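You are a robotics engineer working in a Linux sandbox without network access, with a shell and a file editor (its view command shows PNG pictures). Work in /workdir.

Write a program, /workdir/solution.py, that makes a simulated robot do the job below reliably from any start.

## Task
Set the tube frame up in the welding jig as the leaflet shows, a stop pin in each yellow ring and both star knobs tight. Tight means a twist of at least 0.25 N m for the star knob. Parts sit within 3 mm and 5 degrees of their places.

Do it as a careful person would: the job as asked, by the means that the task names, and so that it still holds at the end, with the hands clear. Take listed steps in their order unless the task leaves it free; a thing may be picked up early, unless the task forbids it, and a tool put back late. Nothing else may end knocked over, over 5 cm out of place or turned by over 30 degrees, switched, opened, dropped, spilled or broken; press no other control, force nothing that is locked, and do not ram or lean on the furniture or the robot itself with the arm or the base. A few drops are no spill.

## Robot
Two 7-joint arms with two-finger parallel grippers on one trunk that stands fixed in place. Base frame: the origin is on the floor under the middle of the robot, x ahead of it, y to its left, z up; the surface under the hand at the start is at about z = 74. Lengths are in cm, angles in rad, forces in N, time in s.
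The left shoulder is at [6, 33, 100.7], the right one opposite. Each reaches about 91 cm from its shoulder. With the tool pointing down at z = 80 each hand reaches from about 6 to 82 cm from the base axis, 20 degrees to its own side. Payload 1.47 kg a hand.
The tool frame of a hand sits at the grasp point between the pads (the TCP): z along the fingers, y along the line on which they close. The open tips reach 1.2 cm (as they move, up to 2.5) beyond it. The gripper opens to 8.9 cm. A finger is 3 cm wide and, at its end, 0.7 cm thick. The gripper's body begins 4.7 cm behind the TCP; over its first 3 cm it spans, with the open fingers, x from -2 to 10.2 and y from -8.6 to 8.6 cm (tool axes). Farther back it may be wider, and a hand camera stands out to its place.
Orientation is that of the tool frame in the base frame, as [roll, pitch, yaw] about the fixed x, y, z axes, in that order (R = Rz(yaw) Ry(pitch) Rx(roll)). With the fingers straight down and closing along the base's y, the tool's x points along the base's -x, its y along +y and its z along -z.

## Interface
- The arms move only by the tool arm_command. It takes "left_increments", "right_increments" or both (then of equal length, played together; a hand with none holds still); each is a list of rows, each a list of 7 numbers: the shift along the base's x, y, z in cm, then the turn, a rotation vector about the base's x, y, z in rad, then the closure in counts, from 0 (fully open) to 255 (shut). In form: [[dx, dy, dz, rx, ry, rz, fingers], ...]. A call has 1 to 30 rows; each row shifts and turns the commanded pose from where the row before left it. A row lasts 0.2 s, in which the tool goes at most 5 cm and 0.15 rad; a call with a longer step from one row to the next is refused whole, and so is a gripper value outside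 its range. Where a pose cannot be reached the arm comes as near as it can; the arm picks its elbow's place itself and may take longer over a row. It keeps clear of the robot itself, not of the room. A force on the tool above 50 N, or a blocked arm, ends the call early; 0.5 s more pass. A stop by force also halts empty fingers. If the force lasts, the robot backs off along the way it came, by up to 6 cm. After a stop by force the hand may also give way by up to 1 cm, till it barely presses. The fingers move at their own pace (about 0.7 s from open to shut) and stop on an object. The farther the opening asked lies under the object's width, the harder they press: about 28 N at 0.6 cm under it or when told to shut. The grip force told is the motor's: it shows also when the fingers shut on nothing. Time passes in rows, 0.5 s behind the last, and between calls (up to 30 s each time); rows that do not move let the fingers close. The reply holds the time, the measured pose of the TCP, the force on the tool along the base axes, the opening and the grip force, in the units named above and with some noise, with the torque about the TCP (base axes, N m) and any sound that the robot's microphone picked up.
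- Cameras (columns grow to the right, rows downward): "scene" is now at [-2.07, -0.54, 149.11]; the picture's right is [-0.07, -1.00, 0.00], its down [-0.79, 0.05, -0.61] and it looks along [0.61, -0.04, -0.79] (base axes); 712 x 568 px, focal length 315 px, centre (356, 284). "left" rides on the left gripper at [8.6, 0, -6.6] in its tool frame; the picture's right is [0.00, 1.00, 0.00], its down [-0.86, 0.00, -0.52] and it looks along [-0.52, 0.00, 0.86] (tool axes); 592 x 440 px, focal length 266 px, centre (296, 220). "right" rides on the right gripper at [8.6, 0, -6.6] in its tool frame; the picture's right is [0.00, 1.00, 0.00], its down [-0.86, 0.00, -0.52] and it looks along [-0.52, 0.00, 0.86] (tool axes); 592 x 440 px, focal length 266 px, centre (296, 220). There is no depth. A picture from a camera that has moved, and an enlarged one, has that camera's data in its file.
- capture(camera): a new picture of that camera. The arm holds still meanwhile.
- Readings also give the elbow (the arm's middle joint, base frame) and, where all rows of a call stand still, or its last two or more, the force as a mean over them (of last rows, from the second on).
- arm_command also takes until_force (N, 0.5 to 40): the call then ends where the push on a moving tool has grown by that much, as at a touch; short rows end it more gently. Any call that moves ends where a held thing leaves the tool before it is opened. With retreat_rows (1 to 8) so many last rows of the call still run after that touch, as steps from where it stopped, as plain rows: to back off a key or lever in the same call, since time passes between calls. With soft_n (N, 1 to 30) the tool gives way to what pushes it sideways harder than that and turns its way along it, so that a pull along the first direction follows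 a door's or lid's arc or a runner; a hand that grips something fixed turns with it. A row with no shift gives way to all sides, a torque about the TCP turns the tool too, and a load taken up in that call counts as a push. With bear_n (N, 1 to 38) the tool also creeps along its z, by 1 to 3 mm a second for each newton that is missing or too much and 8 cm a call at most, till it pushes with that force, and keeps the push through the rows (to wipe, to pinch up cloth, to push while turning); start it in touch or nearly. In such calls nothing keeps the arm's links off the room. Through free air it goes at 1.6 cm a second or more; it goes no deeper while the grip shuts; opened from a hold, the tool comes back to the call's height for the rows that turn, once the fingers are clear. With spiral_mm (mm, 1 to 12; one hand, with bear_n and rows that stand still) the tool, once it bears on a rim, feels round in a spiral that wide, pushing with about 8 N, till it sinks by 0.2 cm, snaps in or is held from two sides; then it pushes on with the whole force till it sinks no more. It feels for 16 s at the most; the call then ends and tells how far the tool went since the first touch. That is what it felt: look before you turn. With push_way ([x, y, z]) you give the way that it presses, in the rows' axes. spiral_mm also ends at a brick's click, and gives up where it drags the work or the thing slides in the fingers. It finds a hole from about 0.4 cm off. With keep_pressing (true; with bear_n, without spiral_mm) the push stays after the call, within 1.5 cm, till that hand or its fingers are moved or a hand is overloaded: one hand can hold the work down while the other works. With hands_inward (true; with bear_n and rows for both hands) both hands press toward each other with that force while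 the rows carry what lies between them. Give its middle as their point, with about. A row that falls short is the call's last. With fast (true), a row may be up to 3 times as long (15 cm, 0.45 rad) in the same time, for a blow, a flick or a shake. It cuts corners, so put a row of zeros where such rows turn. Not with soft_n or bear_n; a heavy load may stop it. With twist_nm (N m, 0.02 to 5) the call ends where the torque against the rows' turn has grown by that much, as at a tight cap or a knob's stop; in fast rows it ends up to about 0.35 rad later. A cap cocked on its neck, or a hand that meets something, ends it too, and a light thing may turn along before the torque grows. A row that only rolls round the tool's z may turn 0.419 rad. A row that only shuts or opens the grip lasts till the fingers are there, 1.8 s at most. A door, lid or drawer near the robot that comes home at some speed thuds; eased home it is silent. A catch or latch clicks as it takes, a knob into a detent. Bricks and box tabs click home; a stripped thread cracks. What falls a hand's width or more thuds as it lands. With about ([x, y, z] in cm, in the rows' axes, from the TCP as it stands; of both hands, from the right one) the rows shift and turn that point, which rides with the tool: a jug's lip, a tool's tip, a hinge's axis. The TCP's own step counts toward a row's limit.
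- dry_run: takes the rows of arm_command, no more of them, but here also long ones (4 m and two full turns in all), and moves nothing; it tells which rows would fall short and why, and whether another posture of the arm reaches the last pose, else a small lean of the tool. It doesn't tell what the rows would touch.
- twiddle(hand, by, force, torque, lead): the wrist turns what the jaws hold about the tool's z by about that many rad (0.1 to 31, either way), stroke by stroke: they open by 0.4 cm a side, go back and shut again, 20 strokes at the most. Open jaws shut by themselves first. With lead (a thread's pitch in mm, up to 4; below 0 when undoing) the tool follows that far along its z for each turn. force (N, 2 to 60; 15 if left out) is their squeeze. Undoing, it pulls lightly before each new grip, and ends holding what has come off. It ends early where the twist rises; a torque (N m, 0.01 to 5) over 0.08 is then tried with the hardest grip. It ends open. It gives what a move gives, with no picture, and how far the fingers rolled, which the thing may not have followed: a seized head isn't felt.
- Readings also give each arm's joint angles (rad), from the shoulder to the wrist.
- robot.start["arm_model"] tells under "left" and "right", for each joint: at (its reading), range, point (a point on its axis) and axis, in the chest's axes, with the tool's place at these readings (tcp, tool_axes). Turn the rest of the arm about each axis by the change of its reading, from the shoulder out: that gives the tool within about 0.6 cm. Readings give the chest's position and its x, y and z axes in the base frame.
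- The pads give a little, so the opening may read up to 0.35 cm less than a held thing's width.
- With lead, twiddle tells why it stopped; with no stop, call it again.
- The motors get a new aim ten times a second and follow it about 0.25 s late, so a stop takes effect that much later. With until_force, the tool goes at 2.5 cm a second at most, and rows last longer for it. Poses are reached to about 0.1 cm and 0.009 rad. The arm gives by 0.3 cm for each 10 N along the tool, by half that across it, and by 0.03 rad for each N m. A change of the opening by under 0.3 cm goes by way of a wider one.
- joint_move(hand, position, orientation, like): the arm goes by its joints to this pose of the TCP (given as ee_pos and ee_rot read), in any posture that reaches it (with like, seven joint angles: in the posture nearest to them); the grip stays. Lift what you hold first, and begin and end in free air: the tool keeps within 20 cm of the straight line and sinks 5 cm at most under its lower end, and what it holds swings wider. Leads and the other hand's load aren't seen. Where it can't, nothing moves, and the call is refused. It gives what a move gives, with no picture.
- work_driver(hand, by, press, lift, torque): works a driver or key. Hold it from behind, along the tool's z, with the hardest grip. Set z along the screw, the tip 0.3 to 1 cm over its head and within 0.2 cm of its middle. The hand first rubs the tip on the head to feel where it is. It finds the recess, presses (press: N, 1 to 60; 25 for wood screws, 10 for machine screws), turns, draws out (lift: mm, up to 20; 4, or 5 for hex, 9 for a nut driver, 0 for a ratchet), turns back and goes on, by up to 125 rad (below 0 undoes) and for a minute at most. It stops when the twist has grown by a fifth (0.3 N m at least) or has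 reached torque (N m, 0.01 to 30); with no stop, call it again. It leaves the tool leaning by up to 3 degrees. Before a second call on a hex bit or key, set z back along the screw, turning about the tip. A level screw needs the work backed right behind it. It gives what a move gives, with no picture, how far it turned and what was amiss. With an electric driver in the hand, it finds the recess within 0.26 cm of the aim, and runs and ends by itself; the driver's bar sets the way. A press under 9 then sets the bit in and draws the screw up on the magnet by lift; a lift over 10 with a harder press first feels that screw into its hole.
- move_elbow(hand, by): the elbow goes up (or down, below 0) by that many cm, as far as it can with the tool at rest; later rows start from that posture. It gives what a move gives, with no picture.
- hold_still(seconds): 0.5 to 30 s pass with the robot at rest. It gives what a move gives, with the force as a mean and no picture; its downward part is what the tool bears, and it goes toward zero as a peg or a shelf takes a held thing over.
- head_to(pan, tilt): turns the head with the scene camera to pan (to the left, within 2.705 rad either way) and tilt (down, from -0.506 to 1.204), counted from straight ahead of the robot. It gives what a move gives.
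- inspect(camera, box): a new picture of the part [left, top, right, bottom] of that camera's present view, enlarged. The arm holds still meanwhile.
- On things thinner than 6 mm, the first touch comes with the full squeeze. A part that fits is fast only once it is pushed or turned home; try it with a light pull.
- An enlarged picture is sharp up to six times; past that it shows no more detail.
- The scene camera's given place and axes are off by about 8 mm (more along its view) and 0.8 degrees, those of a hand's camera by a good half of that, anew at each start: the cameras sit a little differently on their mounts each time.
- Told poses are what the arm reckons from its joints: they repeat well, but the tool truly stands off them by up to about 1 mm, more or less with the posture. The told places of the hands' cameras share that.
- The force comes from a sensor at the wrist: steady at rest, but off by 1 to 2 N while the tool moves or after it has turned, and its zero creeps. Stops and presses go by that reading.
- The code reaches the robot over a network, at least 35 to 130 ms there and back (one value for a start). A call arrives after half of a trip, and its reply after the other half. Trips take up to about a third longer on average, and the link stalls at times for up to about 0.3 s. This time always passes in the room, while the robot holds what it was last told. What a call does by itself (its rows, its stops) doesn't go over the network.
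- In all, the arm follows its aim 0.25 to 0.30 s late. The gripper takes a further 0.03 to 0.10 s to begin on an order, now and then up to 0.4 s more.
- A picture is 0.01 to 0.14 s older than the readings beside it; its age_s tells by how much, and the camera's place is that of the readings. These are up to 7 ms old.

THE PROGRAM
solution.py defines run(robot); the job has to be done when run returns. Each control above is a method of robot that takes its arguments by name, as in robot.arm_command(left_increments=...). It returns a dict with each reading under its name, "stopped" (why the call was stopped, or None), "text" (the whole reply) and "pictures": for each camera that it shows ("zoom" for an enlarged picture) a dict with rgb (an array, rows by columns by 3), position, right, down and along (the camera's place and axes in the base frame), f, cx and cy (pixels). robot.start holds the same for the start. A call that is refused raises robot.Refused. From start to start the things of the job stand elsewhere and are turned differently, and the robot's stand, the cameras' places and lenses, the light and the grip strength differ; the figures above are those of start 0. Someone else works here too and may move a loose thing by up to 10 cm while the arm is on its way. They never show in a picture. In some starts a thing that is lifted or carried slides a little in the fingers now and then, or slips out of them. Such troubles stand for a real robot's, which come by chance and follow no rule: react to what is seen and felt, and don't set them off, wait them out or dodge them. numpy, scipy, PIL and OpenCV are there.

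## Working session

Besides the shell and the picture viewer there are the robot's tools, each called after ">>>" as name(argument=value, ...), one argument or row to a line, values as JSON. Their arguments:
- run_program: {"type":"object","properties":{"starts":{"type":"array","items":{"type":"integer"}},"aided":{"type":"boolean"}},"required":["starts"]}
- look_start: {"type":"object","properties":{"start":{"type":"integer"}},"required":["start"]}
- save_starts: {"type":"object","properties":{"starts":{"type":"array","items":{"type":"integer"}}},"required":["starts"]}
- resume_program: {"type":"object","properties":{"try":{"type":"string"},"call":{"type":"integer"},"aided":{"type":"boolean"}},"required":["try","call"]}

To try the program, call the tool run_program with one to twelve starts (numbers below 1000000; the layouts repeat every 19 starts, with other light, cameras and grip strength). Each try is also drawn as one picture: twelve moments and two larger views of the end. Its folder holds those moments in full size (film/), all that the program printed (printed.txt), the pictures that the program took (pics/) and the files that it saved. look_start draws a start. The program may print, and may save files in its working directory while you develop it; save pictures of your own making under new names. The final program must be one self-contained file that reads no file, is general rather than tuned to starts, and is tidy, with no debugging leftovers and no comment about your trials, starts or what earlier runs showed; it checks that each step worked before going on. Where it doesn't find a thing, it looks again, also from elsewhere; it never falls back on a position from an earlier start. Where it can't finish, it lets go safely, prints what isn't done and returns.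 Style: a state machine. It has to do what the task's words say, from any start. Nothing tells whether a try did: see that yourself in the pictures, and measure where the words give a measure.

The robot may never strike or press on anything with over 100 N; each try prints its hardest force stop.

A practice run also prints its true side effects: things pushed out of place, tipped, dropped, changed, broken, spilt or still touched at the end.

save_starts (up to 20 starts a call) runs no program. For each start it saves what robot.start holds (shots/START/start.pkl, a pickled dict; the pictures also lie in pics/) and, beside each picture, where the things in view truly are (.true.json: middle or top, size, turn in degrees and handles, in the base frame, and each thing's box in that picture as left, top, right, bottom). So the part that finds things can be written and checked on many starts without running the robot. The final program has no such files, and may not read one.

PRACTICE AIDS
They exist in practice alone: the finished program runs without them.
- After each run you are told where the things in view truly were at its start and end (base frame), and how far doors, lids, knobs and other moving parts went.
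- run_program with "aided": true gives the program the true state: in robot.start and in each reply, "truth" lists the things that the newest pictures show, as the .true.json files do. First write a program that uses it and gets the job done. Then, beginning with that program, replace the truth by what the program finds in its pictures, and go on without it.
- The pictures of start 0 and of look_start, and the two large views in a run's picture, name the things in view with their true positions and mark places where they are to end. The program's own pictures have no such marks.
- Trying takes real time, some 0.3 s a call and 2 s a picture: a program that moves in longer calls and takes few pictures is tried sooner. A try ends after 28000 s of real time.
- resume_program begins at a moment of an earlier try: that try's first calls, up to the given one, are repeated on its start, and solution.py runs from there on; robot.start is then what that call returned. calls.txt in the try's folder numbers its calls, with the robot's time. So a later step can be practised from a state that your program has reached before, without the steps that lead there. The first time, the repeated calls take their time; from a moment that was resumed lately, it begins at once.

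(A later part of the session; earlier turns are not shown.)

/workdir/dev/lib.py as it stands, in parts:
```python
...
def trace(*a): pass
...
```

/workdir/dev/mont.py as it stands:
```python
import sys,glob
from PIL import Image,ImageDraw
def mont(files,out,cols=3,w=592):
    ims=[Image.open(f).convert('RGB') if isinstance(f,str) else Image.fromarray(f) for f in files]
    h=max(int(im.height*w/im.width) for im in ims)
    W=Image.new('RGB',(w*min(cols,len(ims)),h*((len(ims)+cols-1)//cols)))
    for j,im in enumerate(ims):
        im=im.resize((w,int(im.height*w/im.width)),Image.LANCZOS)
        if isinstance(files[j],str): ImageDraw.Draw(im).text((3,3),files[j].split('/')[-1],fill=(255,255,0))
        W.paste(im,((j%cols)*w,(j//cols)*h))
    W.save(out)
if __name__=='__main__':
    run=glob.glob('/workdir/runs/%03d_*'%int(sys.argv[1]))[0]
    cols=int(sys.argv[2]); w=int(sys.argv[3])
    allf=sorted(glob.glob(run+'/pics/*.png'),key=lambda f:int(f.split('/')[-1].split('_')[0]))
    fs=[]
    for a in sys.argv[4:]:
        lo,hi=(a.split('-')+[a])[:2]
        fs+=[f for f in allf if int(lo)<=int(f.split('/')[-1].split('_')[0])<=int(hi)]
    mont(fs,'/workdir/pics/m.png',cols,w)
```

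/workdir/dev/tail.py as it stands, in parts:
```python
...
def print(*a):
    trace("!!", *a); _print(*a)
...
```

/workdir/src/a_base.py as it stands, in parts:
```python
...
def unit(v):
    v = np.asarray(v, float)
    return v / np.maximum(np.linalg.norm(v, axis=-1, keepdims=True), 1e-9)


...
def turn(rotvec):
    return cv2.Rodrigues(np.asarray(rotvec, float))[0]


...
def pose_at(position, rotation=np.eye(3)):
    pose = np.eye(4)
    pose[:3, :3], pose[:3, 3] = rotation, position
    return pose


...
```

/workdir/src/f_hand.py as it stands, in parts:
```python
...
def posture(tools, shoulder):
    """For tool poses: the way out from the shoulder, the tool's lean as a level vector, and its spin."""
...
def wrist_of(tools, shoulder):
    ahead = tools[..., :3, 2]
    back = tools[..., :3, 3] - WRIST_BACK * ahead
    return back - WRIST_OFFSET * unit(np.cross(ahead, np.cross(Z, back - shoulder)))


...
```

```bash
cd /workdir && head -c 29000 src/i_job.py
```

```text
# --------------------------------------------------------------------------
# The state machine
# --------------------------------------------------------------------------

BENCH_HEIGHT = 74.0  # roughly; the hand cameras measure it
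HOVER = {PIN: 3.1, LONG: 2.9, SHORT: 3.2, CROSS: 3.1, CLAMP: 3.9, KNOB: 2.7}
LEAD_IN = {LONG: (0.25, 0.6, 0.3), SHORT: (-0.2, 1.7, 0.8)}  # aside along the tube's y, till this height, home by that
CONVINCING = 0.4
MAX_SETBACKS = 30
MAX_MOVES = 70


class State(Enum):
    CALIBRATE = auto()
    SURVEY = auto()
    CHOOSE = auto()
    SEEK = auto()
    APPROACH = auto()
    GRIP = auto()
    CARRY = auto()
    LOWER = auto()
    RELEASE = auto()
    SHOVE = auto()
    TIGHTEN = auto()
    RECOVER = auto()
    FINISH = auto()
    END = auto()


class JigJob:
    """Each state is a method of the same name that gives the next state."""

    def __init__(self, robot):
        self.link = Link(robot)
        self.head = Head(self.link)
        self.arms = [Arm(self.link, "left"), Arm(self.link, "right")]
        self.things, self.phantoms, self.used_stops = [], [], []
        self.move = Move()
        self.held = None       # the carried part's pose in the tool's frame
        self.goal = None       # where that part is to be let go
        self.calibrated = False
        self.surveyed = False  # nothing was touched since the last survey
        self.setbacks = self.moves = self.searches = 0

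    def run(self):
        state = State.CALIBRATE
        while state is not State.END:
            trace("==", state.name, self.link.readings["clock"])
            try:
                state = getattr(self, state.name.lower())()
            except Setback as setback:
                print(f"{state.name.lower()}: {setback}")
                self.setbacks += 1
                state = State.RECOVER if self.setbacks < MAX_SETBACKS + 3 else State.END
        for task in self.undone():
            print("Not done:", task)

    # What is known

    def open_places(self, kind):
        return [place for place in kind.places if not any(t.kind is kind and t.sits_at(place) for t in self.things)]

    def loose(self, kind):
        return [t for t in self.things if t.kind is kind and not t.placed]

    def slack_knobs(self):
        return [t for t in self.things if t.kind is KNOB and t.placed and not t.tight]

    def undone(self):
        tasks = [f"{len(self.open_places(kind))} x {kind.name} not in place" for kind in ORDER if self.open_places(kind)]
        return tasks + ["star knob not tight"] * len(self.slack_knobs())

    def next_kind(self):
        return next((kind for kind in ORDER if self.open_places(kind)), None)

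    def solids(self, without=None):
        return solids_of(t for t in self.things if t is not without)

    def terrain(self, without=None):
        return Terrain(self.solids(without))

    def clear_away(self, but=None):
        """Park every arm but that one, and make that one ready."""
        for arm in self.arms:
            arm.frame = arm.usual_frame
            if not arm.parked and (arm is not but or arm.contorted):
                arm.travel(arm.ready_pose, self.terrain())
                arm.unpark() if arm is but else arm.park()
        if but and but.parked:
            but.unpark()

    # Finding things

    def calibrate(self):
        for arm in self.arms:
            arm.park()
        plate, picture = self.sight_plate()
        plates = []
        for arm in self.arms:
            arm.frame = arm.usual_frame = inverse(plate)
            self.clear_away(but=arm)
            result = calibrate(self.calibration_pictures(arm), plate, 3.0)
            if result is None:
                raise Setback(f"the {arm.name} camera does not make out the jig")
            arm.mount, arm.usual_frame = result[0], inverse(result[1])
            plates.append(result[1])
        self.clear_away()
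        result = calibrate([picture], nudged(plates[0], twist_between(*plates) / 2), 0.001)
        if result is None:
            raise Setback("the cameras disagree about the jig")
        self.head.mount, self.head.frame = result[0], inverse(result[1])
        self.calibrated = True
        return State.SURVEY

    def sight_plate(self):
        """The plate's rough pose in the base frame, and an enlarged picture of it."""
        z = BENCH_HEIGHT - TABLE
        for pan in (0.0, 0.5, -0.5):
            self.link.call("head_to", pan=pan, tilt=0.92)
            self.head.lens = self.link.picture("scene")
            whole = View(self.head.lens)
            spots = whole.on_level(np.argwhere(whole.yellow)[:, ::-1], z)
            spots = spots[np.hypot(*spots.T[:2]) < 90]
            if len(spots):
                view = self.head.look(np.median(spots, 0)[None], 23.0)
                plate = find_plate([view], z)
                if plate is not None:
                    return plate, view.picture
        raise Setback("the jig is not to be seen")

    def calibration_pictures(self, arm):
        outward = unit(-arm.shoulder * (1, 1, 0))
        middle = -outward * max(6, np.hypot(*arm.shoulder[:2]) - 61)
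        pictures = []
        for aside, height, spin, tilt in ((10, 18, -1.7, 0), (10, 13, 0, 0), (-10, 13, 0, 0), (-10, 18, 1.7, 0),
                                          (0, 13, 1.0, 0), (0, 13, 0, 0.7)):
            position = middle + arm.side * aside * np.cross(Z, outward) + height * Z
            arm.go([pose_at(position, tool_axes(heading(outward) + arm.side * spin, tilt))])
            self.link.call("hold_still", seconds=0.6)
            pictures.append(arm.look().picture)
        return pictures

    def survey(self):
        """Look the whole bench over: check what is in place, and find everything else anew."""
        self.clear_away()
        view = self.head.panorama()
        kept = [t for t in self.things if t.placed]
        for part in list(kept):
            match = fit(part.kind.shape, part.pose, [view], resting_moves(part.kind, part.pose, 0.3),
                        solids_of(t for t in kept if t is not part))
            trace("kept", part.kind.name, match.pose[:3, 3], match.support, match.seen)
            if match.seen > 0.25:
                part.pose = match.pose
                if match.support < 0.3 or not part.placed:
                    kept.remove(part)
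        search = Search(view, kept, self.phantoms)
        for kind in (LEAFLET, RACK, KNOB, CLAMP, LONG, SHORT, CROSS, PIN):
            missing = max(len(kind.places), 1) - sum(t.kind is kind for t in kept)
            if missing:
                search.find(kind, missing)
        self.things, self.surveyed = search.things, True
        sketch("survey", [view], [(t.kind.shape, t.pose) for t in self.things])
        trace("found", *[(t.kind.name, t.pose[:3, 3], t.pose[2, 2], t.support) for t in self.things if t not in kept])
        return State.CHOOSE

    def seek(self):
        """Look for the next part with the hand cameras, where the scene camera may not see it."""
        kind = self.next_kind()
        self.searches += 1
        self.things = [t for t in self.things if t not in self.loose(kind)]
        for spot in SEEK_SPOTS:
            arm = min(self.arms, key=lambda arm: abs(arm.shoulder[1] - spot[1]))
            self.clear_away(but=arm)
            if self.look_around(arm, np.r_[spot, TABLE], kind):
                return State.CHOOSE
        self.phantoms = []
        return State.SURVEY

    def look_around(self, arm, spot, kind):
        """Search round a spot from a hand's breadth or two above it; gives the part if one is there."""
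        axes = [tool_axes(heading(spot - arm.shoulder), tilt) for tilt in (0.2, 0.5, 0.8)]
        poses = np.array([pose_at(spot - a @ (-2.8, 0, 12.2), a) for a in axes])
        arm.opening = FULL_OPENING
        arm.travel(poses[arm.strain(poses).argmin()], self.terrain(), land=False)
        view = arm.look()
        found = Search(view, self.things).find(kind, 1)
        sketch("around", [view], [(t.kind.shape, t.pose) for t in found])
        trace("around", spot, *[(t.pose[:3, 3], t.pose[:3, 2], t.support) for t in found])
        found = [t for t in found if t.support > 0.45]
        self.things += found
        return found[0] if found else None

    # Choosing

    def choose(self):
        kind = self.next_kind()
        if self.setbacks >= MAX_SETBACKS or self.moves >= MAX_MOVES:
            return State.FINISH
        if kind is None:
            return State.TIGHTEN if self.slack_knobs() else State.FINISH if self.surveyed else State.SURVEY
        new_stage = kind in (LONG, CLAMP) and self.move.part and self.move.part.kind is not kind
        if new_stage and not self.surveyed:
            return State.SURVEY
        planner, places = Planner(self.things, self.arms, self.used_stops), self.open_places(kind)
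        parts = [part for part in self.loose(kind) if not planner.covered(part)]
        move = planner.next_move(parts, places) if parts else Move()
        if move.cost < np.inf:
            self.move = move
            return State.APPROACH
        if not self.surveyed:
            return State.SURVEY
        move = cheapest(planner.shove(part, places) for part in parts)
        if move.cost < np.inf:
            self.move = move
            return State.SHOVE
        return State.SEEK if self.searches < 5 else State.FINISH

    # Fetching

    def approach(self):
        """Measure the part from close by, and plan its move again with that."""
        part, arm = self.move.part, self.move.arm
        self.moves += 1
        trace("move", part.kind.name, arm.name, self.move.cost, self.move.final, part.pose[:3, 3], part.pose[:3, 2], "to", self.move.goal[:3, 3], self.move.goal[:3, 2])
        if not self.examine(part, arm, self.move.pick):
            return State.CHOOSE
        planner = Planner(self.things, self.arms, self.used_stops, favourite=arm)
        places = self.open_places(part.kind)
        if self.move.final:
            places = [place for place in places if apart(place, self.move.goal) < 2]
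        if not places or part.placed:
            return State.CHOOSE
        self.move = planner.next_move([part], places)
        return State.GRIP if self.move.cost < np.inf and self.move.arm is arm else State.CHOOSE

    def examine(self, part, arm, tool):
        """Refine a part's pose from above that tool pose; False if it lies otherwise than was thought."""
        kind, terrain = part.kind, self.terrain()
        self.clear_away(but=arm)
        arm.opening = GRASPS[kind].width + 3.0
        arm.travel(shifted(tool, 6.0 * Z), terrain, land=False)
        points = carry(part.pose, kind.shape.points)
        views = [arm.look(points)]
        if not lies_square(kind, part.pose):
            asides = np.array([shifted(arm.pose, 2 * Z + side * 7 * arm.pose[:3, 1] * (1, 1, 0)) for side in (1, -1)])
            costs = np.minimum(crowding(asides, arm.opening, terrain, arm.shoulder), 9) + arm.strain(asides)
            arm.travel(asides[costs.argmin()], terrain, land=False)
            views.append(arm.look(points))
        match = fit(kind.shape, part.pose, views, resting_moves(kind, part.pose, 0.7), self.solids(part))
        trace("examined", twist_between(part.pose, match.pose) * [1, 1, 1, 57, 57, 57], match.support, match.seen)
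        sketch("examine", views, [(kind.shape, match.pose)])
        if match.support > CONVINCING:
            part.pose, part.support = match.pose, 1.0
            return True
        self.things.remove(part)
        self.phantoms.append(part)
        found = self.look_around(arm, part.pose[:3, 3], kind)
        if not found or apart(found.pose, part.pose) > 3:
            raise Setback(f"the {kind.name} is not where it was seen")
        return False

    def grip(self):
        move, part, arm = self.move, self.move.part, self.move.arm
        closing = move.pick[:3, 1]
        above = shifted(move.pick, 4.5 * unit(Z - closing[2] * closing))
        self.surveyed = False
        trace("grip", move.cost, move.openings, (inverse(part.pose) @ move.pick)[:3, 3], move.pick[:3, 2], move.put[:3, 2])
        arm.opening = move.openings[0]
        arm.travel(above, self.terrain())
        arm.settle(above)
        if arm.feel([move.pick], 6.0) > 0.3:
            arm.shunned.append(move.pick)
            raise Setback(f"the fingers met something on the way down to the {part.kind.name}")
        width = arm.set_fingers(0.0)
        trace("width", width, arm.reading("ft_force"), twist_between(move.pick, arm.pose) * [1, 1, 1, 57, 57, 57])
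        if abs(width - GRASPS[part.kind].width) > 0.3:
            arm.set_fingers(move.openings[0])
            raise Setback(f"the fingers shut to {width:.1f} cm, which is not the {part.kind.name}")
        self.held = inverse(arm.pose) @ part.pose
        self.held[1, 3] = 0.0
        self.goal = move.goal
        arm.go([above], step=1.5)
        self.check_hold()
        return State.CARRY

    def holding(self):
        return self.held is not None and self.move.arm.reading("width") > 1.0

    def check_hold(self):
        if not self.holding():
            raise Setback(f"the {self.move.part.kind.name} is no longer in the fingers")

    def carry(self):
        part, arm = self.move.part, self.move.arm
        height = HOVER[part.kind] - LET_GO.get(part.kind, 0) if self.move.final else 1.5
        load = carry(self.held, part.kind.shape.points[::2])
        arm.travel(shifted(self.goal, height * Z) @ inverse(self.held), self.terrain(part), load)
        self.check_hold()
        return State.LOWER

    # Fitting

    def views_of(self, part, arm):
        """The part from the hand and from the head, both tied to the jig where it shows."""
        points = carry(part.pose, part.kind.shape.points)
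        view = arm.look(np.r_[points, points * (1, 1, 0)], 5.0)
        if (abs(part.pose[:2, 3]) < (14, 22)).all():
            view = arm.sight_jig(view, part.pose[:3, 3] * (1, 1, 0), self.solids())
        return [view, self.head.look(points, 2.0, arm)]

    def measure_hold(self):
        """See how the part sits in the fingers."""
        part, arm = self.move.part, self.move.arm
        shape, part.pose = part.kind.shape, arm.pose @ self.held
        views = self.views_of(part, arm)
        pose, (side, closing, ahead) = arm.pose @ self.held, arm.pose[:3, :3].T
        matches = []
        for slide, swing, handicap in ((0.25, 0.1, 0.0), (1.0, 0.3, 0.03), (1.5, 1.0, 0.06)):
            turns = [swing / shape.radius * closing, 0.1 / max(shape.radius, 5) * Z]
            turns += [0.3 * pose[:3, 2]] * (part.kind is KNOB)
            match = fit(shape, pose, views, freedoms([slide * side, 0.2 * closing, slide * ahead], turns), self.solids(part))
            matches.append((match.support - handicap, match.pose))
            trace("hold", (twist_between(pose, match.pose).reshape(2, 3) @ arm.pose[:3, :3]).ravel() * [1, 1, 1, 57, 57, 57], match.support, match.seen)
        support, pose = max(matches, key=lambda entry: entry[0])
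        sketch("hold", views, [(shape, pose), (PLATE_FACE, np.eye(4))])
        if support < 0.3:
            raise Setback(f"cannot see how the {part.kind.name} sits in the fingers")
        part.pose, self.held = pose, inverse(arm.pose) @ pose

    def lower(self):
        part, arm, kind = self.move.part, self.move.arm, self.move.part.kind
        final = self.move.final
        seat = shifted(self.goal, -Z * LET_GO[PIN]) if kind is PIN and (final or self.goal[2, 2] < 0.5) else self.goal
        height = (HOVER[kind] - LET_GO[KNOB] * (kind is KNOB)) if final else 1.5
        aside, *heights = LEAD_IN.get(kind, (0, 0, 0)) if final else (0, 0, 0)
        for attempt in range(4):
            for _ in range(3):
                self.measure_hold()
                seat = part.nearest_alike(seat)
                home = seat @ inverse(self.held)
                entry = shifted(home, aside * seat[:3, 1])
                hover = shifted(entry, height * Z)
                change = np.hypot(*(hover - arm.pose)[:2, 3]) + 10 * angle_between(hover, arm.pose)
                if not np.isfinite(crowding(hover[None], GRASPS[kind].width, self.terrain(part), arm.shoulder)[0]):
                    raise Setback(f"the {kind.name} has turned too far in the fingers")
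                arm.settle(hover)
                if change < 0.8:
                    break
            fingers = carry(home, arm.model.fingers)
            stay = max(-0.2, (self.terrain(part).height(fingers) + 0.15 - fingers[:, 2]).max())
            way = [shifted(entry, heights[0] * Z), shifted(home, heights[1] * Z)] if aside else []
            arm.feel(way + [shifted(home, stay * Z)], 8.0 if kind is LONG else 5.0, step=0.3)
            self.check_hold()
            left = arm.pose[2, 3] - home[2, 3] - max(stay, 0)
            trace("lowered", kind.name, attempt, "stay", stay, "left", left, arm.reading("ft_force"), twist_between(home, arm.pose) * [1, 1, 1, 57, 57, 57])
            if left > 0.4 and final and attempt and kind not in LEAD_IN:
                arm.follow([arm.pose] * 3, bear_n=9, spiral_mm=3 + attempt, push_way=[0, 0, -1])
                self.check_hold()
                left = arm.pose[2, 3] - home[2, 3] - max(stay, 0)
                trace("spiral left", left, twist_between(home, arm.pose))
            if left <= 0.4 or not final:
                return State.RELEASE
            arm.go([shifted(arm.pose, Z * (hover - arm.pose)[2, 3])], step=1.5)
        raise Setback(f"the {kind.name} does not go into its place")

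    def release(self):
        """Let go, lift the hand and see where the part has come to rest."""
        part, arm, kind = self.move.part, self.move.arm, self.move.part.kind
        part.pose, self.held = arm.pose @ self.held, None
        arm.set_fingers(self.move.openings[1])
        arm.go([shifted(arm.pose, 5.0 * Z)], step=1.5)
        rest = part.nearest_alike(self.goal)
        if self.move.final and kind is not KNOB:
            rest[2, 3] = kind.places[0][2, 3]
        elif not self.move.final:
            rest[2, 3] = TABLE + kind.shape.drop(rest[:3, :3])
        part.pose = rest
        if not self.move.final:
            self.used_stops.append(self.move.stop)
            return State.CHOOSE
        self.used_stops = []
        views = self.views_of(part, arm)
        moves = np.r_[resting_moves(kind, rest, 0.1 if kind is PIN else 0.4), freedoms([0.6 * Z])]
        match = fit(kind.shape, rest, views, moves, self.solids(part))
        trace("rests", kind.name, twist_between(rest, match.pose) * [1, 1, 1, 57, 57, 57], match.support, match.seen)
        sketch("rests", views, [(kind.shape, match.pose)])
        if match.support < 0.35:
            self.things.remove(part)
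            raise Setback(f"the {kind.name} does not show in its place")
        part.pose = match.pose
        return State.CHOOSE

    def shove(self):
        """Push a part that cannot be gripped where it lies to where it can."""
        move, arm = self.move, self.move.arm
        self.moves += 1
        before = move.part.pose
        if not self.examine(move.part, arm, move.pick):
            return State.CHOOSE
        start, end = (shifted(pose, (move.part.pose - before)[:3, 3] * (1, 1, 0)) for pose in (move.pick, move.put))
        self.surveyed = False
        arm.opening = move.openings[0]
        arm.travel(shifted(start, 4.5 * Z), self.terrain())
        if arm.feel([start], 6.0) > 0.3 or arm.feel([end], 14.0) > 1.0:
            arm.shunned.append(start)
        arm.go([shifted(arm.pose, 0.5 * unit((start - end)[:3, 3]))], step=1.5)
        arm.go([shifted(arm.pose, 8.0 * Z)])
        return State.SURVEY

    def tighten(self):
        knob = self.slack_knobs()[0]
        place = min(KNOB.places, key=lambda place: apart(place, knob.pose))
        arm = min(self.arms, key=lambda arm: np.linalg.norm(place[:3, 3] - arm.shoulder))
        self.moves += 1
        self.surveyed = False
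        self.clear_away(but=arm)
        flats = heading(knob.pose[:3, 0]) + np.pi / 2
        outward = heading(place[:3, 3] - arm.shoulder)
        tool = pose_at((*place[:2, 3], knob.pose[2, 3] + finger_tip(GRASPS[KNOB].width) - 0.9),
                       tool_axes(outward + wrap(flats - outward, np.pi / 5)))
        arm.opening = 6.5
        arm.travel(shifted(tool, 4.0 * Z), self.terrain())
        self.views_of(knob, arm)
        arm.settle(shifted(tool, 4.0 * Z))
        if arm.feel([tool], 6.0) > 0.3:
            raise Setback("the fingers met something on the way down to the star knob")
        for _ in range(6):
            reply = self.link.call("twiddle", hand=arm.name, by=25.0, force=20.0, torque=KNOB_TORQUE, lead=1.25)
            trace("twiddle", reply["stopped"], reply.get("fingers rolled"), arm.pose[:3, 3], arm.reading("torque"))
            if "rose to the torque" in (reply["stopped"] or ""):
                knob.tight = True
                break
        arm.go([shifted(arm.pose, 5.0 * Z)], step=1.5)
        arm.travel(shifted(tool, 4.0 * Z), self.terrain())
        knob.pose = knob.nearest_alike(place)
        views = self.views_of(knob, arm)
        match = knob_on_stud(place, views, self.solids(knob))
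        trace("tightened", twist_between(knob.pose, match.pose), match.support)
        sketch("tight", views, [(KNOB.shape, match.pose)])
        knob.pose = match.pose
        knob.tight = knob.tight and match.support > 0.35 and apart(match.pose, place) < 0.4
        if not knob.tight:
            raise Setback("the star knob is not screwed down")
        return State.CHOOSE

    # Ending

    def recover(self):
        """Put down whatever is held, lift the hands clear and start again from a fresh look."""
        if self.holding():
            self.put_aside()
        self.held = None
        for arm in self.arms:
            if not arm.parked and arm.pose[2, 3] < 14:
                if arm.opening < arm.reading("width") - 0.3:
                    arm.set_fingers(arm.reading("width") + 0.8)
                arm.follow(paced([arm.pose, shifted(arm.pose, Z * (14 - arm.pose[2, 3]))], 2.0))
        return State.SURVEY if self.calibrated else State.CALIBRATE

    def put_aside(self):
        part, arm = self.move.part, self.move.arm
        terrain = self.terrain(part)
        arm.go([shifted(arm.pose, 4.0 * Z)], step=1.5)
        part.pose = arm.pose @ self.held
        spot = free_spot(part.kind, part.pose[:3, :3], terrain, self.arms)
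        tool = (part.pose if spot is None else spot) @ inverse(self.held)
        arm.travel(shifted(tool, 5.0 * Z), terrain, carry(self.held, 1.2 * part.kind.shape.points[::2]) + 2 * Z)
        arm.feel([shifted(tool, -0.3 * Z)], 8.0)
        self.held = None

    def finish(self):
        self.clear_away()
        return State.END


KNOB_TORQUE = 0.45
SEEK_SPOTS = [(15, 8), (15, -12), (0, 25), (26, 32), (5, 50), (-24, 42), (-5, 0), (-26, 0),
              (0, -27), (26, -32), (5, -48), (-24, -42)]


def run(robot):
    JigJob(robot).run()
```

```bash
cd /workdir && cat dev/tail.py dev/build.py dev/ed.py dev/tv.sh dev/sk.py dev/lib.py dev/t_plan.py; ls dev data runs | head -120
```

```text
import pickle, time, traceback
np.set_printoptions(precision=2, suppress=True, linewidth=200)
_LOG = open("trace.txt", "w")
_N = [0]
def _fmt(a):
    if isinstance(a, (float, np.floating)): return "%.2f" % a
    if isinstance(a, tuple): return "(" + " ".join(map(_fmt, a)) + ")"
    if isinstance(a, (list, np.ndarray)): return "[" + " ".join("%.2f" % x for x in np.ravel(a)) + "]"
    return str(a)
def trace(*a):
    _LOG.write(" ".join(map(_fmt, a)) + "\n"); _LOG.flush()
_print = print
def print(*a):
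    trace("!!", *a); _print(*a)
def sketch(name, views, items):
    _N[0] += 1
    trace("sketch", _N[0], name)
    names = {id(k.shape): k.name for k in ORDER + (RACK, LEAFLET)}
    vs = [dict(picture=dict(v.picture, rgb=cv2.imencode(".png", v.rgb)[1]), eye=v.eye, axes=v.axes, screens=[(h.planes, h.corners) for h in v.screens]) for v in views]
    job = _JOB[0]
    pickle.dump(dict(name=name, views=vs, items=[(names.get(id(s), "face"), p) for s, p in items], things=[(t.kind.name, t.pose, t is job.move.part) for t in job.things],
                     tool=job.move.arm.pose if job.move.arm else None, held=job.held), open("sk%03d.pkl" % _N[0], "wb"))
_JOB = []
_T0 = time.time()
_choose = JigJob.choose
def _limited(self):
    if self.link.readings["clock"] > 2500 or self.searches > 1:
        print("DEV LIMIT"); return State.FINISH
    return _choose(self)
JigJob.choose = _limited
def run(robot):
    t0 = time.time()
    _JOB.append(JigJob(robot))
    try:
        _JOB[0].run()
    except Exception:
        print(traceback.format_exc())
    _print("real", round(time.time() - t0), "clock", _JOB[0].link.readings["clock"], "moves", _JOB[0].moves)
"""python3 dev/build.py [final] [extra.py ...]"""
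import sys,glob,re
src=''.join(open(f).read().rstrip('\n')+'\n'+('\n' if i else '\n') for i,f in enumerate(sorted(glob.glob('/workdir/src/*.py'))))
src=re.sub(r'\n{4,}','\n\n\n',src).rstrip('\n')+'\n'
if 'final' in sys.argv:
    src=''.join(l for l in src.splitlines(True) if not re.match(r'\s*(trace|sketch)\(',l))
else:
    src+=open('/workdir/dev/tail.py').read()+''.join(open(f).read() for f in sys.argv[1:])
compile(src,'solution.py','exec');open('/workdir/solution.py','w').write(src);print(src.count('\n'),'lines')

import dis,builtins,os,ast
os.chdir('/tmp');G={'__name__':'__main__'};code=compile(src,'solution.py','exec');exec(code,G)
def walk(c):
    for i in dis.get_instructions(c):
        if i.opname=='LOAD_GLOBAL' and i.argval not in G and not hasattr(builtins,i.argval): print('UNDEFINED',i.argval,c.co_name,i.positions.lineno)
    for k in c.co_consts:
        if hasattr(k,'co_code'): walk(k)
walk(code)
tree=ast.parse(src)
defined={n.name for n in ast.walk(tree) if isinstance(n,(ast.FunctionDef,ast.ClassDef))}|{n.attr for n in ast.walk(tree) if isinstance(n,ast.Attribute) and isinstance(n.ctx,ast.Store)}|{n.id for c in ast.walk(tree) if isinstance(c,ast.ClassDef) for b in c.body if not isinstance(b,ast.FunctionDef) for n in ast.walk(b) if isinstance(n,ast.Name)}
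import numpy,cv2,itertools,time,pickle,traceback,io
from scipy.spatial.transform import Rotation
known=set().union(*map(dir,(numpy,numpy.ndarray,numpy.linalg,numpy.random,numpy.random.Generator,cv2,itertools,Rotation,list,dict,set,str,time,pickle,traceback,io.StringIO)))|{'equations','vertices','fun','x','start','Refused','inspect'}
for n in ast.walk(tree):
    if isinstance(n,ast.Attribute) and n.attr not in defined|known: print('ATTR?',n.attr,n.lineno)
def sub(p,*pairs):
    p='/workdir/src/'+p if '/' not in p else p
    s=open(p).read()
    for a,b in pairs:
        assert s.count(a)==1,(p,a,s.count(a))
        s=s.replace(a,b)
    open(p,'w').write(s)
def swap(p,start,end,new):
    """replace from the line holding start up to (not including) the line holding end"""
    p='/workdir/src/'+p
    s=open(p).read();assert s.count(start)==1,(start,s.count(start))
    i=s.index(start);j=s.index(end,i+1) if end else len(s)
    open(p,'w').write(s[:i]+new+s[j:])
#!/bin/bash
# dev/tv.sh run [from-pattern] : compact trace
f=$(ls -d /workdir/runs/*$1 | tail -1)/trace.txt
awk -v p="${2:-.}" '$0~p{on=1} on' $f | grep -v -E "^(travel|joints|settled|== (CHOOSE|APPROACH|GRIP|CARRY|LOWER|RELEASE|RECOVER)|KEYS|kept|jig|calibrate|width)" | sed -e 's/stopped stopped in row/stop/; s/the commanded pose.*got//; s/the force on the tool changed by as much as was asked;/force/; s/0\.00/0/g; s/-0\([] ]\)/0\1/g' | cut -c1-${W:-200}
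"""python3 dev/sk.py 012_start3 cols width n1 n2 ..."""
from lib import *
ims=[]
for n in sys.argv[4:]:
    d=load_sketch(sys.argv[1],int(n))
    ims+=[label(draw(v,d['items']),n+' '+d['name']) for v in d['views']]
mont(ims,'pics/m.png',int(sys.argv[2]),int(sys.argv[3]))
import glob,sys,pickle,time
sys.path.insert(0,'/workdir/dev')
for _f in sorted(glob.glob('/workdir/src/*.py')):
    exec(compile(open(_f).read(),_f,'exec'))
from mont import mont
from meas import ortho
np.set_printoptions(precision=2,suppress=True,linewidth=170)
def draw(view,items,crop=None,size=400,gain=1.0):
    """items: (shape,pose[,colour]); crop: (point, radius cm)"""
    if crop is None: k=1;o=np.zeros(2);im=view.rgb.copy()
    else:
        c=view.project(np.array(crop[0],float));r=crop[1]*view.scale(np.array(crop[0],float));k=size/2/r;o=c-r
        im=cv2.warpAffine(view.rgb,np.array([[k,0,-k*o[0]],[0,k,-k*o[1]]]),(size,size),flags=cv2.INTER_CUBIC)
    if gain!=1: im=(255*(im/255.)**(1/gain)).astype(np.uint8)
    for it in items:
        p,t,w=it[0].outline(it[1],view.eye);sh=view.shows(p)
        for q in (view.project(p[sh])-o)*k: cv2.circle(im,(int(q[0]*16),int(q[1]*16)),10,it[2] if len(it)>2 else (0,255,0),-1,cv2.LINE_AA,4)
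    return im
def label(im,t):
    for i,l in enumerate(t.split('\n')): cv2.putText(im,l,(2,12+13*i),0,.42,(255,255,0),1)
    return im
def survey(s):
    cal=pickle.load(open('data/cal.pkl','rb'))[s]
    L=pickle.load(open(f'data/survey{s}.pkl','rb'));truth=L.pop()
    py=round((cal['scene'][1][1,3]+.47)/5)*5-.47
    for t in truth: t['p']=np.array(t['centre'])-[61.5,py,77.25]
    return {c:[View(l[2],cal[c][0],inverse(cal[c][1])) for l in L if l[0]==c] for c in('scene','left','right')},cal,truth
def pano(s):
    V,cal,T=survey(s)
    v0=V['scene'][0]
    c=v0.project(np.array([[x,y,-3.2] for x in(-40,42) for y in(-64,64)]));lo=np.maximum(c.min(0),0).astype(int);hi=np.minimum(c.max(0),v0.size).astype(int)
    p0=dict(v0.picture);p0.update(rgb=p0['rgb'][lo[1]:hi[1],lo[0]:hi[0]],cx=p0['cx']-lo[0],cy=p0['cy']-lo[1])
    return View(stitched([p0]+[v.picture for v in V['scene'][1:]]),cal['scene'][0],inverse(cal['scene'][1])),V,cal,T
def trace(*a): pass
def sketch(*a): pass
KN={k.name:k for k in ORDER+(RACK,LEAFLET)}
def load_sketch(run,n):
    d=pickle.load(open(sorted(glob.glob(f'/workdir/runs/*{run}'))[-1]+'/sk%03d.pkl'%n,'rb'));vs=[]
    for e in d['views']:
        v=View(dict(e['picture'],rgb=cv2.imdecode(e['picture']['rgb'],1)),screens=[Hull(*h) for h in e['screens']]);v.eye,v.axes=e['eye'],e['axes'];vs.append(v)
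    d['views']=vs;d['items']=[(KN[n].shape if n in KN else PLATE_FACE,p) for n,p in d['items']]
    d['others']=[Thing(KN[n],p) for n,p,me in d['things'] if not me];d['part']=next((Thing(KN[n],p) for n,p,me in d['things'] if me),None)
    return d
from lib import *
cv2.setNumThreads(1)
KN={k.name:k for k in ORDER+(RACK,LEAFLET)}
cal=pickle.load(open('data/cal.pkl','rb'))
class A:
    def __init__(s,n,pl): s.name=n;s.shoulder=carry(inverse(pl),[6,33 if n=='L' else -33,100.7]);s.midline=-pl[1,3]
    def strain(s,t): return strain(t,s.shoulder)
for s in map(int,sys.argv[1:]):
    th=[Thing(KN[n],P,su) for n,P,su in pickle.load(open(f'data/found{s}.pkl','rb'))]
    arms=[A(n,cal[s]['scene'][1]) for n in 'LR'];txt='%d:'%s;t0=time.time()
    for k in ORDER:
        parts=[t for t in th if t.kind is k];pls=list(k.places);txt+=' '+k.name[:5].upper()
        for _ in range(25):
            if not parts: break
            m=Planner(th,arms).next_move(parts,pls)
            if not np.isfinite(m.cost):
                t1=time.time();sh=Planner(th,arms).shove(parts[0],pls)
                if np.isfinite(sh.cost):
                    d=sh.put[:3,3]-sh.pick[:3,3];txt+=' SHOVE%.0f %s %s %s %.0fs'%(sh.cost,sh.pick[:3,3],sh.pick[:3,2],d,time.time()-t1);parts[0].pose=shifted(parts[0].pose,d-unit(d));continue
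            if not np.isfinite(m.cost): txt+=' !!STUCK'+str([(p.pose[:3,3].round(1).tolist(),p.pose[:3,2].round(2).tolist()) for p in parts]);break
            ln=lambda T:np.degrees(np.arccos(min(1,-T[2,2])))
            if m.cost>3.5: txt+=' %s%.0f%s'%(m.arm.name,m.cost,'' if m.final else '*')+('(%d>%d)'%(ln(m.pick)+.1,ln(m.put)+.1) if ln(m.pick)+ln(m.put)>1 else '')
            g=m.goal
            if m.final:
                i=int(np.argmin([apart(g,p) for p in pls]));g=pls.pop(i);parts.remove(m.part)
            m.part.pose=g
    print(txt,'%.0fs'%(time.time()-t0),flush=True)
data:
cal.pkl
fing.pkl
found0.pkl
found1.pkl
found10.pkl
found11.pkl
found12.pkl
found13.pkl
found14.pkl
found15.pkl
found16.pkl
found17.pkl
found18.pkl
found2.pkl
found3.pkl
found4.pkl
found5.pkl
found6.pkl
found7.pkl
found8.pkl
found9.pkl
survey0.pkl
survey1.pkl
survey10.pkl
survey11.pkl
survey12.pkl
survey13.pkl
survey14.pkl
survey15.pkl
survey16.pkl
survey17.pkl
survey18.pkl
survey2.pkl
survey3.pkl
survey4.pkl
survey5.pkl
survey6.pkl
survey7.pkl
survey8.pkl
survey9.pkl

dev:
base0.py
build.py
cal0.py
cal5.pkl
collect.py
ed.py
lib.py
m2.py
meas.py
mont.py
par.sh
sk.py
t.py
t_cal.py
t_col.py
t_find.py
t_mosaic.py
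t_plan.py
tail.py
tv.sh
x_keys.py
x_short.py

runs:
002_start0
003_start8
005_start0
006_start0
007_start0
008_start0
009_start1
010_start0
010_start10
010_start11
010_start12
010_start2
010_start3
010_start4
010_start5
010_start6
010_start7
010_start8
010_start9
011_start13
011_start14
011_start15
011_start16
011_start17
011_start18
012_start16
013_start12
013_start13
013_start14
013_start16
013_start17
013_start6
014_start13
014_start14
014_start16
014_start17
015_start0
015_start1
015_start10
015_start12
015_start2
015_start3
015_start4
015_start5
015_start6
015_start7
015_start8
015_start9
```

```bash
cd /workdir && for s in 1 4 8 10; do echo "--- $s"; grep -n -B3 -A1 "^short" runs/015_start$s/trace.txt | cut -c1-190 | head -34; done
```

```text
--- 1
457-lowered stop pin 1 stay 0.53 left 1.31 [-0.30 0.20 -0.60] [-0.04 -0.02 1.84 0.13 0.16 0.06]
458-spiral left -0.28 [-0.26 0.23 0.25 -0.03 -0.05 -0.05]
459-== RELEASE 751.70
460:short [-0.59 0.46 -0.83 0.01 0.02 0.01] [1.08 1.01 -0.48 1.26 -1.30 0.17 1.91]
461-!! release: the left arm fell short
--- 4
391-== APPROACH 627.20
392-move stop pin right 0.30 True [-24.00 8.00 -1.10] [0.00 -0.00 1.00] to [5.00 -17.50 0.70] [-0.00 0.00 1.00]
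393-travel left [-1.50 32.49 23.79] top 23.79 ends 0.06 0.00
394:short [-0.99 -0.93 -0.71 -0.00 -0.05 0.01] [0.08 0.94 0.23 0.53 2.95 -1.64 -2.94]
395-!! approach: the left arm fell short
396-== RECOVER 631.60
397-== SURVEY 631.60
398-travel left [-1.50 32.49 23.79] top 23.79 ends 0.00 0.00
399:short [-1.01 -0.83 -0.77 -0.00 -0.04 0.01] [0.08 0.94 0.23 0.53 2.95 -1.64 -2.94]
400-!! survey: the left arm fell short
401-== RECOVER 632.70
402-== SURVEY 632.70
403-travel left [-1.50 32.49 23.79] top 23.79 ends 0.00 0.00
404:short [-1.01 -0.84 -0.77 -0.00 -0.04 0.01] [0.08 0.94 0.23 0.53 2.95 -1.64 -2.94]
405-!! survey: the left arm fell short
406-== RECOVER 633.80
407-== SURVEY 633.80
408-travel left [-1.50 32.49 23.79] top 23.79 ends 0.00 0.00
409:short [-1.01 -0.84 -0.77 -0.00 -0.04 0.01] [0.08 0.94 0.23 0.53 2.95 -1.64 -2.94]
410-!! survey: the left arm fell short
411-== RECOVER 634.90
412-== SURVEY 634.90
413-travel left [-1.50 32.49 23.79] top 23.79 ends 0.00 0.00
414:short [-1.01 -0.84 -0.77 -0.00 -0.04 0.01] [0.08 0.94 0.23 0.53 2.95 -1.64 -2.94]
415-!! survey: the left arm fell short
416-== RECOVER 636.00
417-== SURVEY 636.00
418-travel left [-1.50 32.49 23.79] top 23.79 ends 0.00 0.00
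419:short [-1.01 -0.84 -0.77 -0.00 -0.04 0.01] [0.08 0.94 0.23 0.53 2.95 -1.64 -2.94]
420-!! survey: the left arm fell short
421-== RECOVER 637.10
422-== SURVEY 637.10
423-travel left [-1.50 32.49 23.79] top 23.79 ends 0.00 0.00
424:short [-1.01 -0.84 -0.77 -0.00 -0.04 0.01] [0.08 0.94 0.23 0.53 2.95 -1.64 -2.94]
--- 8
4-joints [-0.20 0.24 0.35 1.64 -0.08 1.28 0.17] [17.79 33.49 128.00]
5-calibrate 35 [-0.16 0.21 -0.62 0.00 0.00 -0.00 -0.10 1.32 0.03 0.01] 0.16 [61.57 -15.44 77.28] 0.15
6-travel right [-1.60 -11.55 23.72] top 23.72 ends 0.00 0.00
7:short [-4.09 8.56 -10.69 0.10 -0.69 0.27] [0.31 0.04 -0.16 2.53 -0.66 -0.15 0.56]
8-!! calibrate: the right arm fell short
--
13-joints [-0.20 0.24 0.36 1.63 -0.09 1.29 0.17] [17.90 33.49 128.00]
14-calibrate 35 [-0.16 0.24 -0.61 -0.00 0.00 -0.00 -0.10 1.32 0.01 0.01] 0.27 [61.57 -15.43 77.26] 0.08
15-travel right [-1.59 -11.57 23.74] top 23.74 ends 0.00 0.00
16:short [-4.07 8.51 -10.66 0.10 -0.70 0.27] [0.50 0.05 -0.36 2.51 -0.78 -0.16 0.67]
17-!! calibrate: the right arm fell short
--
22-joints [-0.19 0.24 0.35 1.63 -0.09 1.29 0.16] [17.91 33.51 128.00]
23-calibrate 35 [-0.17 0.16 -0.55 0.00 0.00 -0.00 -0.11 1.33 -0.05 0.01] 0.18 [61.56 -15.43 77.20] 0.17
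24-travel right [-1.59 -11.56 23.80] top 23.80 ends 0.00 0.00
25:short [-4.05 8.56 -10.77 0.10 -0.69 0.27] [0.35 0.05 -0.21 2.52 -0.73 -0.14 0.63]
26-!! calibrate: the right arm fell short
--
31-joints [-0.17 0.24 0.33 1.63 -0.08 1.29 0.16] [17.90 33.41 127.98]
32-calibrate 35 [-0.16 0.19 -0.60 0.00 0.00 -0.00 -0.12 1.33 0.02 0.01] 0.18 [61.55 -15.43 77.27] 0.15
33-travel right [-1.58 -11.56 23.73] top 23.73 ends 0.00 0.00
34:short [-4.03 8.57 -10.67 0.10 -0.69 0.27] [0.34 0.04 -0.19 2.53 -0.66 -0.15 0.56]
35-!! calibrate: the right arm fell short
--
40-joints [-0.20 0.24 0.36 1.64 -0.09 1.28 0.17] [17.89 33.62 128.02]
41-calibrate 35 [-0.14 0.20 -0.60 0.00 0.00 -0.00 -0.12 1.32 0.01 0.01] 0.18 [61.56 -15.44 77.26] 0.10
42-travel right [-1.58 -11.56 23.74] top 23.74 ends 0.00 0.00
43:short [-4.04 8.58 -10.67 0.10 -0.69 0.28] [0.34 0.05 -0.21 2.52 -0.73 -0.16 0.62]
44-!! calibrate: the right arm fell short
--
49-joints [-0.22 0.24 0.37 1.63 -0.09 1.29 0.17] [18.00 33.69 127.99]
50-calibrate 35 [-0.16 0.17 -0.59 0.00 0.00 -0.00 -0.11 1.33 -0.01 0.01] 0.24 [61.56 -15.44 77.24] 0.11
51-travel right [-1.58 -11.56 23.76] top 23.76 ends 0.00 0.00
52:short [-4.03 8.55 -10.66 0.10 -0.69 0.27] [0.32 0.04 -0.16 2.54 -0.59 -0.15 0.50]
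--- 10
357-== GRIP 609.10
358-grip 16.94 (4.00 4.00) [0.93 0.93 -1.09] [0.61 -0.61 -0.50] [0.00 0.50 -0.87]
359-travel left [-19.91 -0.79 4.29] top 5.81 ends 0.00 0.00
360:short [0.05 0.13 0.75 -0.01 -0.00 -0.01] [0.95 0.17 -0.19 2.53 3.06 0.61 -3.06]
361-!! grip: the left arm fell short
--
383-== GRIP 656.00
384-grip 16.97 (4.00 4.00) [0.93 0.93 -1.09] [0.61 -0.61 -0.50] [0.00 0.50 -0.87]
385-travel left [-19.93 -0.78 4.29] top 5.78 ends 0.00 0.00
386:short [0.03 0.17 1.51 -0.01 0.00 -0.01] [0.96 0.14 -0.20 2.53 3.06 0.58 -3.06]
387-!! grip: the left arm fell short
--
523-width 2.37 [-0.80 -0.20 0.40] [-0.06 -0.01 0.01 -0.02 -0.31 -0.08]
524-== CARRY 888.70
525-travel left [4.96 17.50 5.00] top 5.69 ends 0.00 0.55
526:short [-7.52 -5.87 0.74 -0.01 -0.00 -0.14] [0.21 1.37 1.17 0.49 2.02 -1.56 -2.88]
527-!! carry: the left arm fell short
528-== RECOVER 892.10
529:short [-0.16 0.04 -1.25 -0.00 -0.01 0.01] [0.19 1.36 1.36 0.51 1.85 -1.64 -2.84]
530-!! recover: the left arm fell short
531-== RECOVER 893.60
532:short [-0.13 0.10 -2.01 -0.00 -0.01 -0.01] [0.21 1.33 1.34 0.48 1.87 -1.66 -2.86]
533-!! recover: the left arm fell short
534-== RECOVER 894.80
535:short [-0.07 -0.04 -3.14 -0.00 -0.01 0.00] [0.20 1.32 1.35 0.49 1.87 -1.67 -2.85]
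536-!! recover: the left arm fell short
537-== RECOVER 896.10
538:short [-0.09 -0.01 -3.23 -0.00 -0.00 -0.00] [0.20 1.29 1.31 0.51 1.92 -1.66 -2.85]
539-!! recover: the left arm fell short
540-== RECOVER 897.20
541:short [-0.08 0.07 -2.74 -0.00 -0.00 -0.00] [0.24 1.27 1.22 0.41 1.99 -1.67 -2.91]
542-!! recover: the left arm fell short
543-== RECOVER 898.50
544:short [-0.19 0.05 -2.60 0.00 -0.01 -0.00] [0.20 1.22 1.20 0.51 2.04 -1.66 -2.86]
```

```bash
cd /workdir && python3 -c "
import pickle,numpy as np
np.set_printoptions(precision=3,suppress=True)
d=pickle.load(open('shots/0/start.pkl','rb'))
for k,v in d['arm_model'].items():
    print(k)
    if isinstance(v,dict):
        for a,b in v.items():
            if isinstance(b,list) and isinstance(b[0],dict):
                for j in b: print('  ',j)
            else: print('  ',a,b)
    else: print(v)
"; grep -h "dry_run" -r runs/*/calls.txt | head -3; grep -h -i "short" runs/015_start4/calls.txt | head -3 | cut -c1-600
```

```text
left
   at [1.64532, -0.71489, -0.97058, 2.1471, -0.57421, 1.47044, -2.26422]
   range [[-3.05433, 3.05433], [-2.02458, 2.05949], [-3.05433, 3.05433], [-0.05236, 3.15905], [-3.05433, 3.05433], [-1.65806, 3.10669], [-3.05433, 3.05433]]
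   point [[6.0, 33.0, 0.0], [6.0, 33.0, 0.0], [7.43, 52.15, 22.13], [11.58, 49.6, 24.07], [37.05, 25.61, 27.08], [37.05, 25.61, 27.08], [41.91, 19.77, 17.37]]
   axis [[0.0, 0.0, -1.0], [0.9972, -0.0744, 0.0], [-0.0488, -0.6537, -0.7552], [0.6096, 0.5795, -0.5409], [-0.6369, 0.7643, 0.1011], [0.7682, 0.6402, -0.0006], [0.0011, -0.0003, 1.0]]
   slides [False, False, False, False, False, False, False]
   tcp [41.89, 19.78, 2.39]
   tool_axes [[-1.0, -0.0014, 0.0011], [-0.0014, 1.0, 0.0003], [-0.0011, 0.0003, -1.0]]
right
   at [0.95155, -0.32411, -0.27943, 1.99509, -0.08971, 1.45857, -2.4459]
   range [[-3.05433, 3.05433], [-2.02458, 2.05949], [-3.05433, 3.05433], [-0.05236, 3.15905], [-3.05433, 3.05433], [-1.65806, 3.10669], [-3.05433, 3.05433]]
   point [[6.0, -33.0, 0.0], [6.0, -33.0, 0.0], [0.58, -40.6, 27.77], [4.54, -37.54, 29.38], [31.76, -15.7, 33.24], [31.76, -15.7, 33.24], [37.61, -10.83, 23.55]]
   axis [[0.0, 0.0, 1.0], [-0.8143, 0.5804, 0.0], [-0.1849, -0.2594, 0.9479], [-0.631, 0.7708, 0.0879], [0.7628, 0.637, -0.1113], [-0.6411, 0.7674, -0.0012], [0.0013, -0.0005, -1.0]]
   slides [False, False, False, False, False, False, False]
   tcp [37.63, -10.84, 8.57]
   tool_axes [[-1.0, -0.0002, -0.0013], [-0.0002, 1.0, -0.0005], [0.0013, -0.0005, -1.0]]
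45 43.6 s dry_run
```

```bash
cd /workdir && cat > dev/t_wrist.py <<'E'
from lib import *
import re
M=pickle.load(open('shots/0/start.pkl','rb'))['arm_model']
def fk(n,q):
    m=M[n];T=np.eye(4)
    for p,a,q0,qq in zip(m['point'],m['axis'],m['at'],q):
        R=turn(unit(a)*(qq-q0));T=T@pose_at(np.array(p)-R@p,R)
    return T@pose_at(m['tcp'],np.array(m['tool_axes']).T)
def pred(tools,shoulder):
    wrist=wrist_of(tools,shoulder)-shoulder;ahead=tools[...,:3,2]
    outward=unit(wrist*(1,1,0));st=np.linalg.norm(wrist,axis=-1,keepdims=True)
    dip=np.arccos(np.clip((st**2+35.1**2-29.8**2)/(2*st*35.1),-1,1))+0.22-np.arcsin(wrist[...,2:]/st)
    along=outward*np.cos(dip)-Z*np.sin(dip);under=-outward*np.sin(dip)-Z*np.cos(dip)
    return np.arctan2((ahead*np.cross(Z,outward)).sum(-1),(ahead*under).sum(-1)),np.arccos((ahead*along).sum(-1)),st[...,0]
rows=[]
for f in glob.glob('runs/01[345]*/trace.txt'):
    n=None
    for l in open(f):
        if l.startswith('travel'): n=l.split()[1]
        if l.startswith('joints'):
            q=np.array(re.search(r'\[(.*?)\]',l).group(1).split(),float);T=fk(n,q);sh=np.array(M[n]['point'][0])
            o,lean,spin=posture(T,sh);p=pred(T,sh)
            rows.append([lean@o,np.cross(o,lean)[2]*(1 if n=='left' else -1),p[2],p[0]*(1 if n=='left' else -1),p[1],q[4],q[5],q[2],q[6],spin])
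rows=np.array(rows);r=rows[np.hypot(rows[:,0],rows[:,1])>0.42];print(len(rows),len(r))
r=r[np.unique((r[:,:3]/[.1,.15,4]).round(),axis=0,return_index=True)[1]]
print('fwd side stretch | q5 q6 pred | q5 q6 q3 q7 spin');print(r[np.argsort(r[:,4]*np.sign(np.cos(r[:,3])))])
E
cd /workdir && PYTHONPATH=dev python3 dev/t_wrist.py
```

```text
Traceback (most recent call last):
  File "/workdir/dev/t_wrist.py", line 1, in <module>
    from lib import *
  File "/workdir/dev/lib.py", line 4, in <module>
    exec(compile(open(_f).read(),_f,'exec'))
    ~~~~^^^^^^^^^^^^^^^^^^^^^^^^^^^^^^^^^^^^
  File "/workdir/src/a_base.py", line 14, in <module>
    import cv2
ModuleNotFoundError: No module named 'cv2'
```

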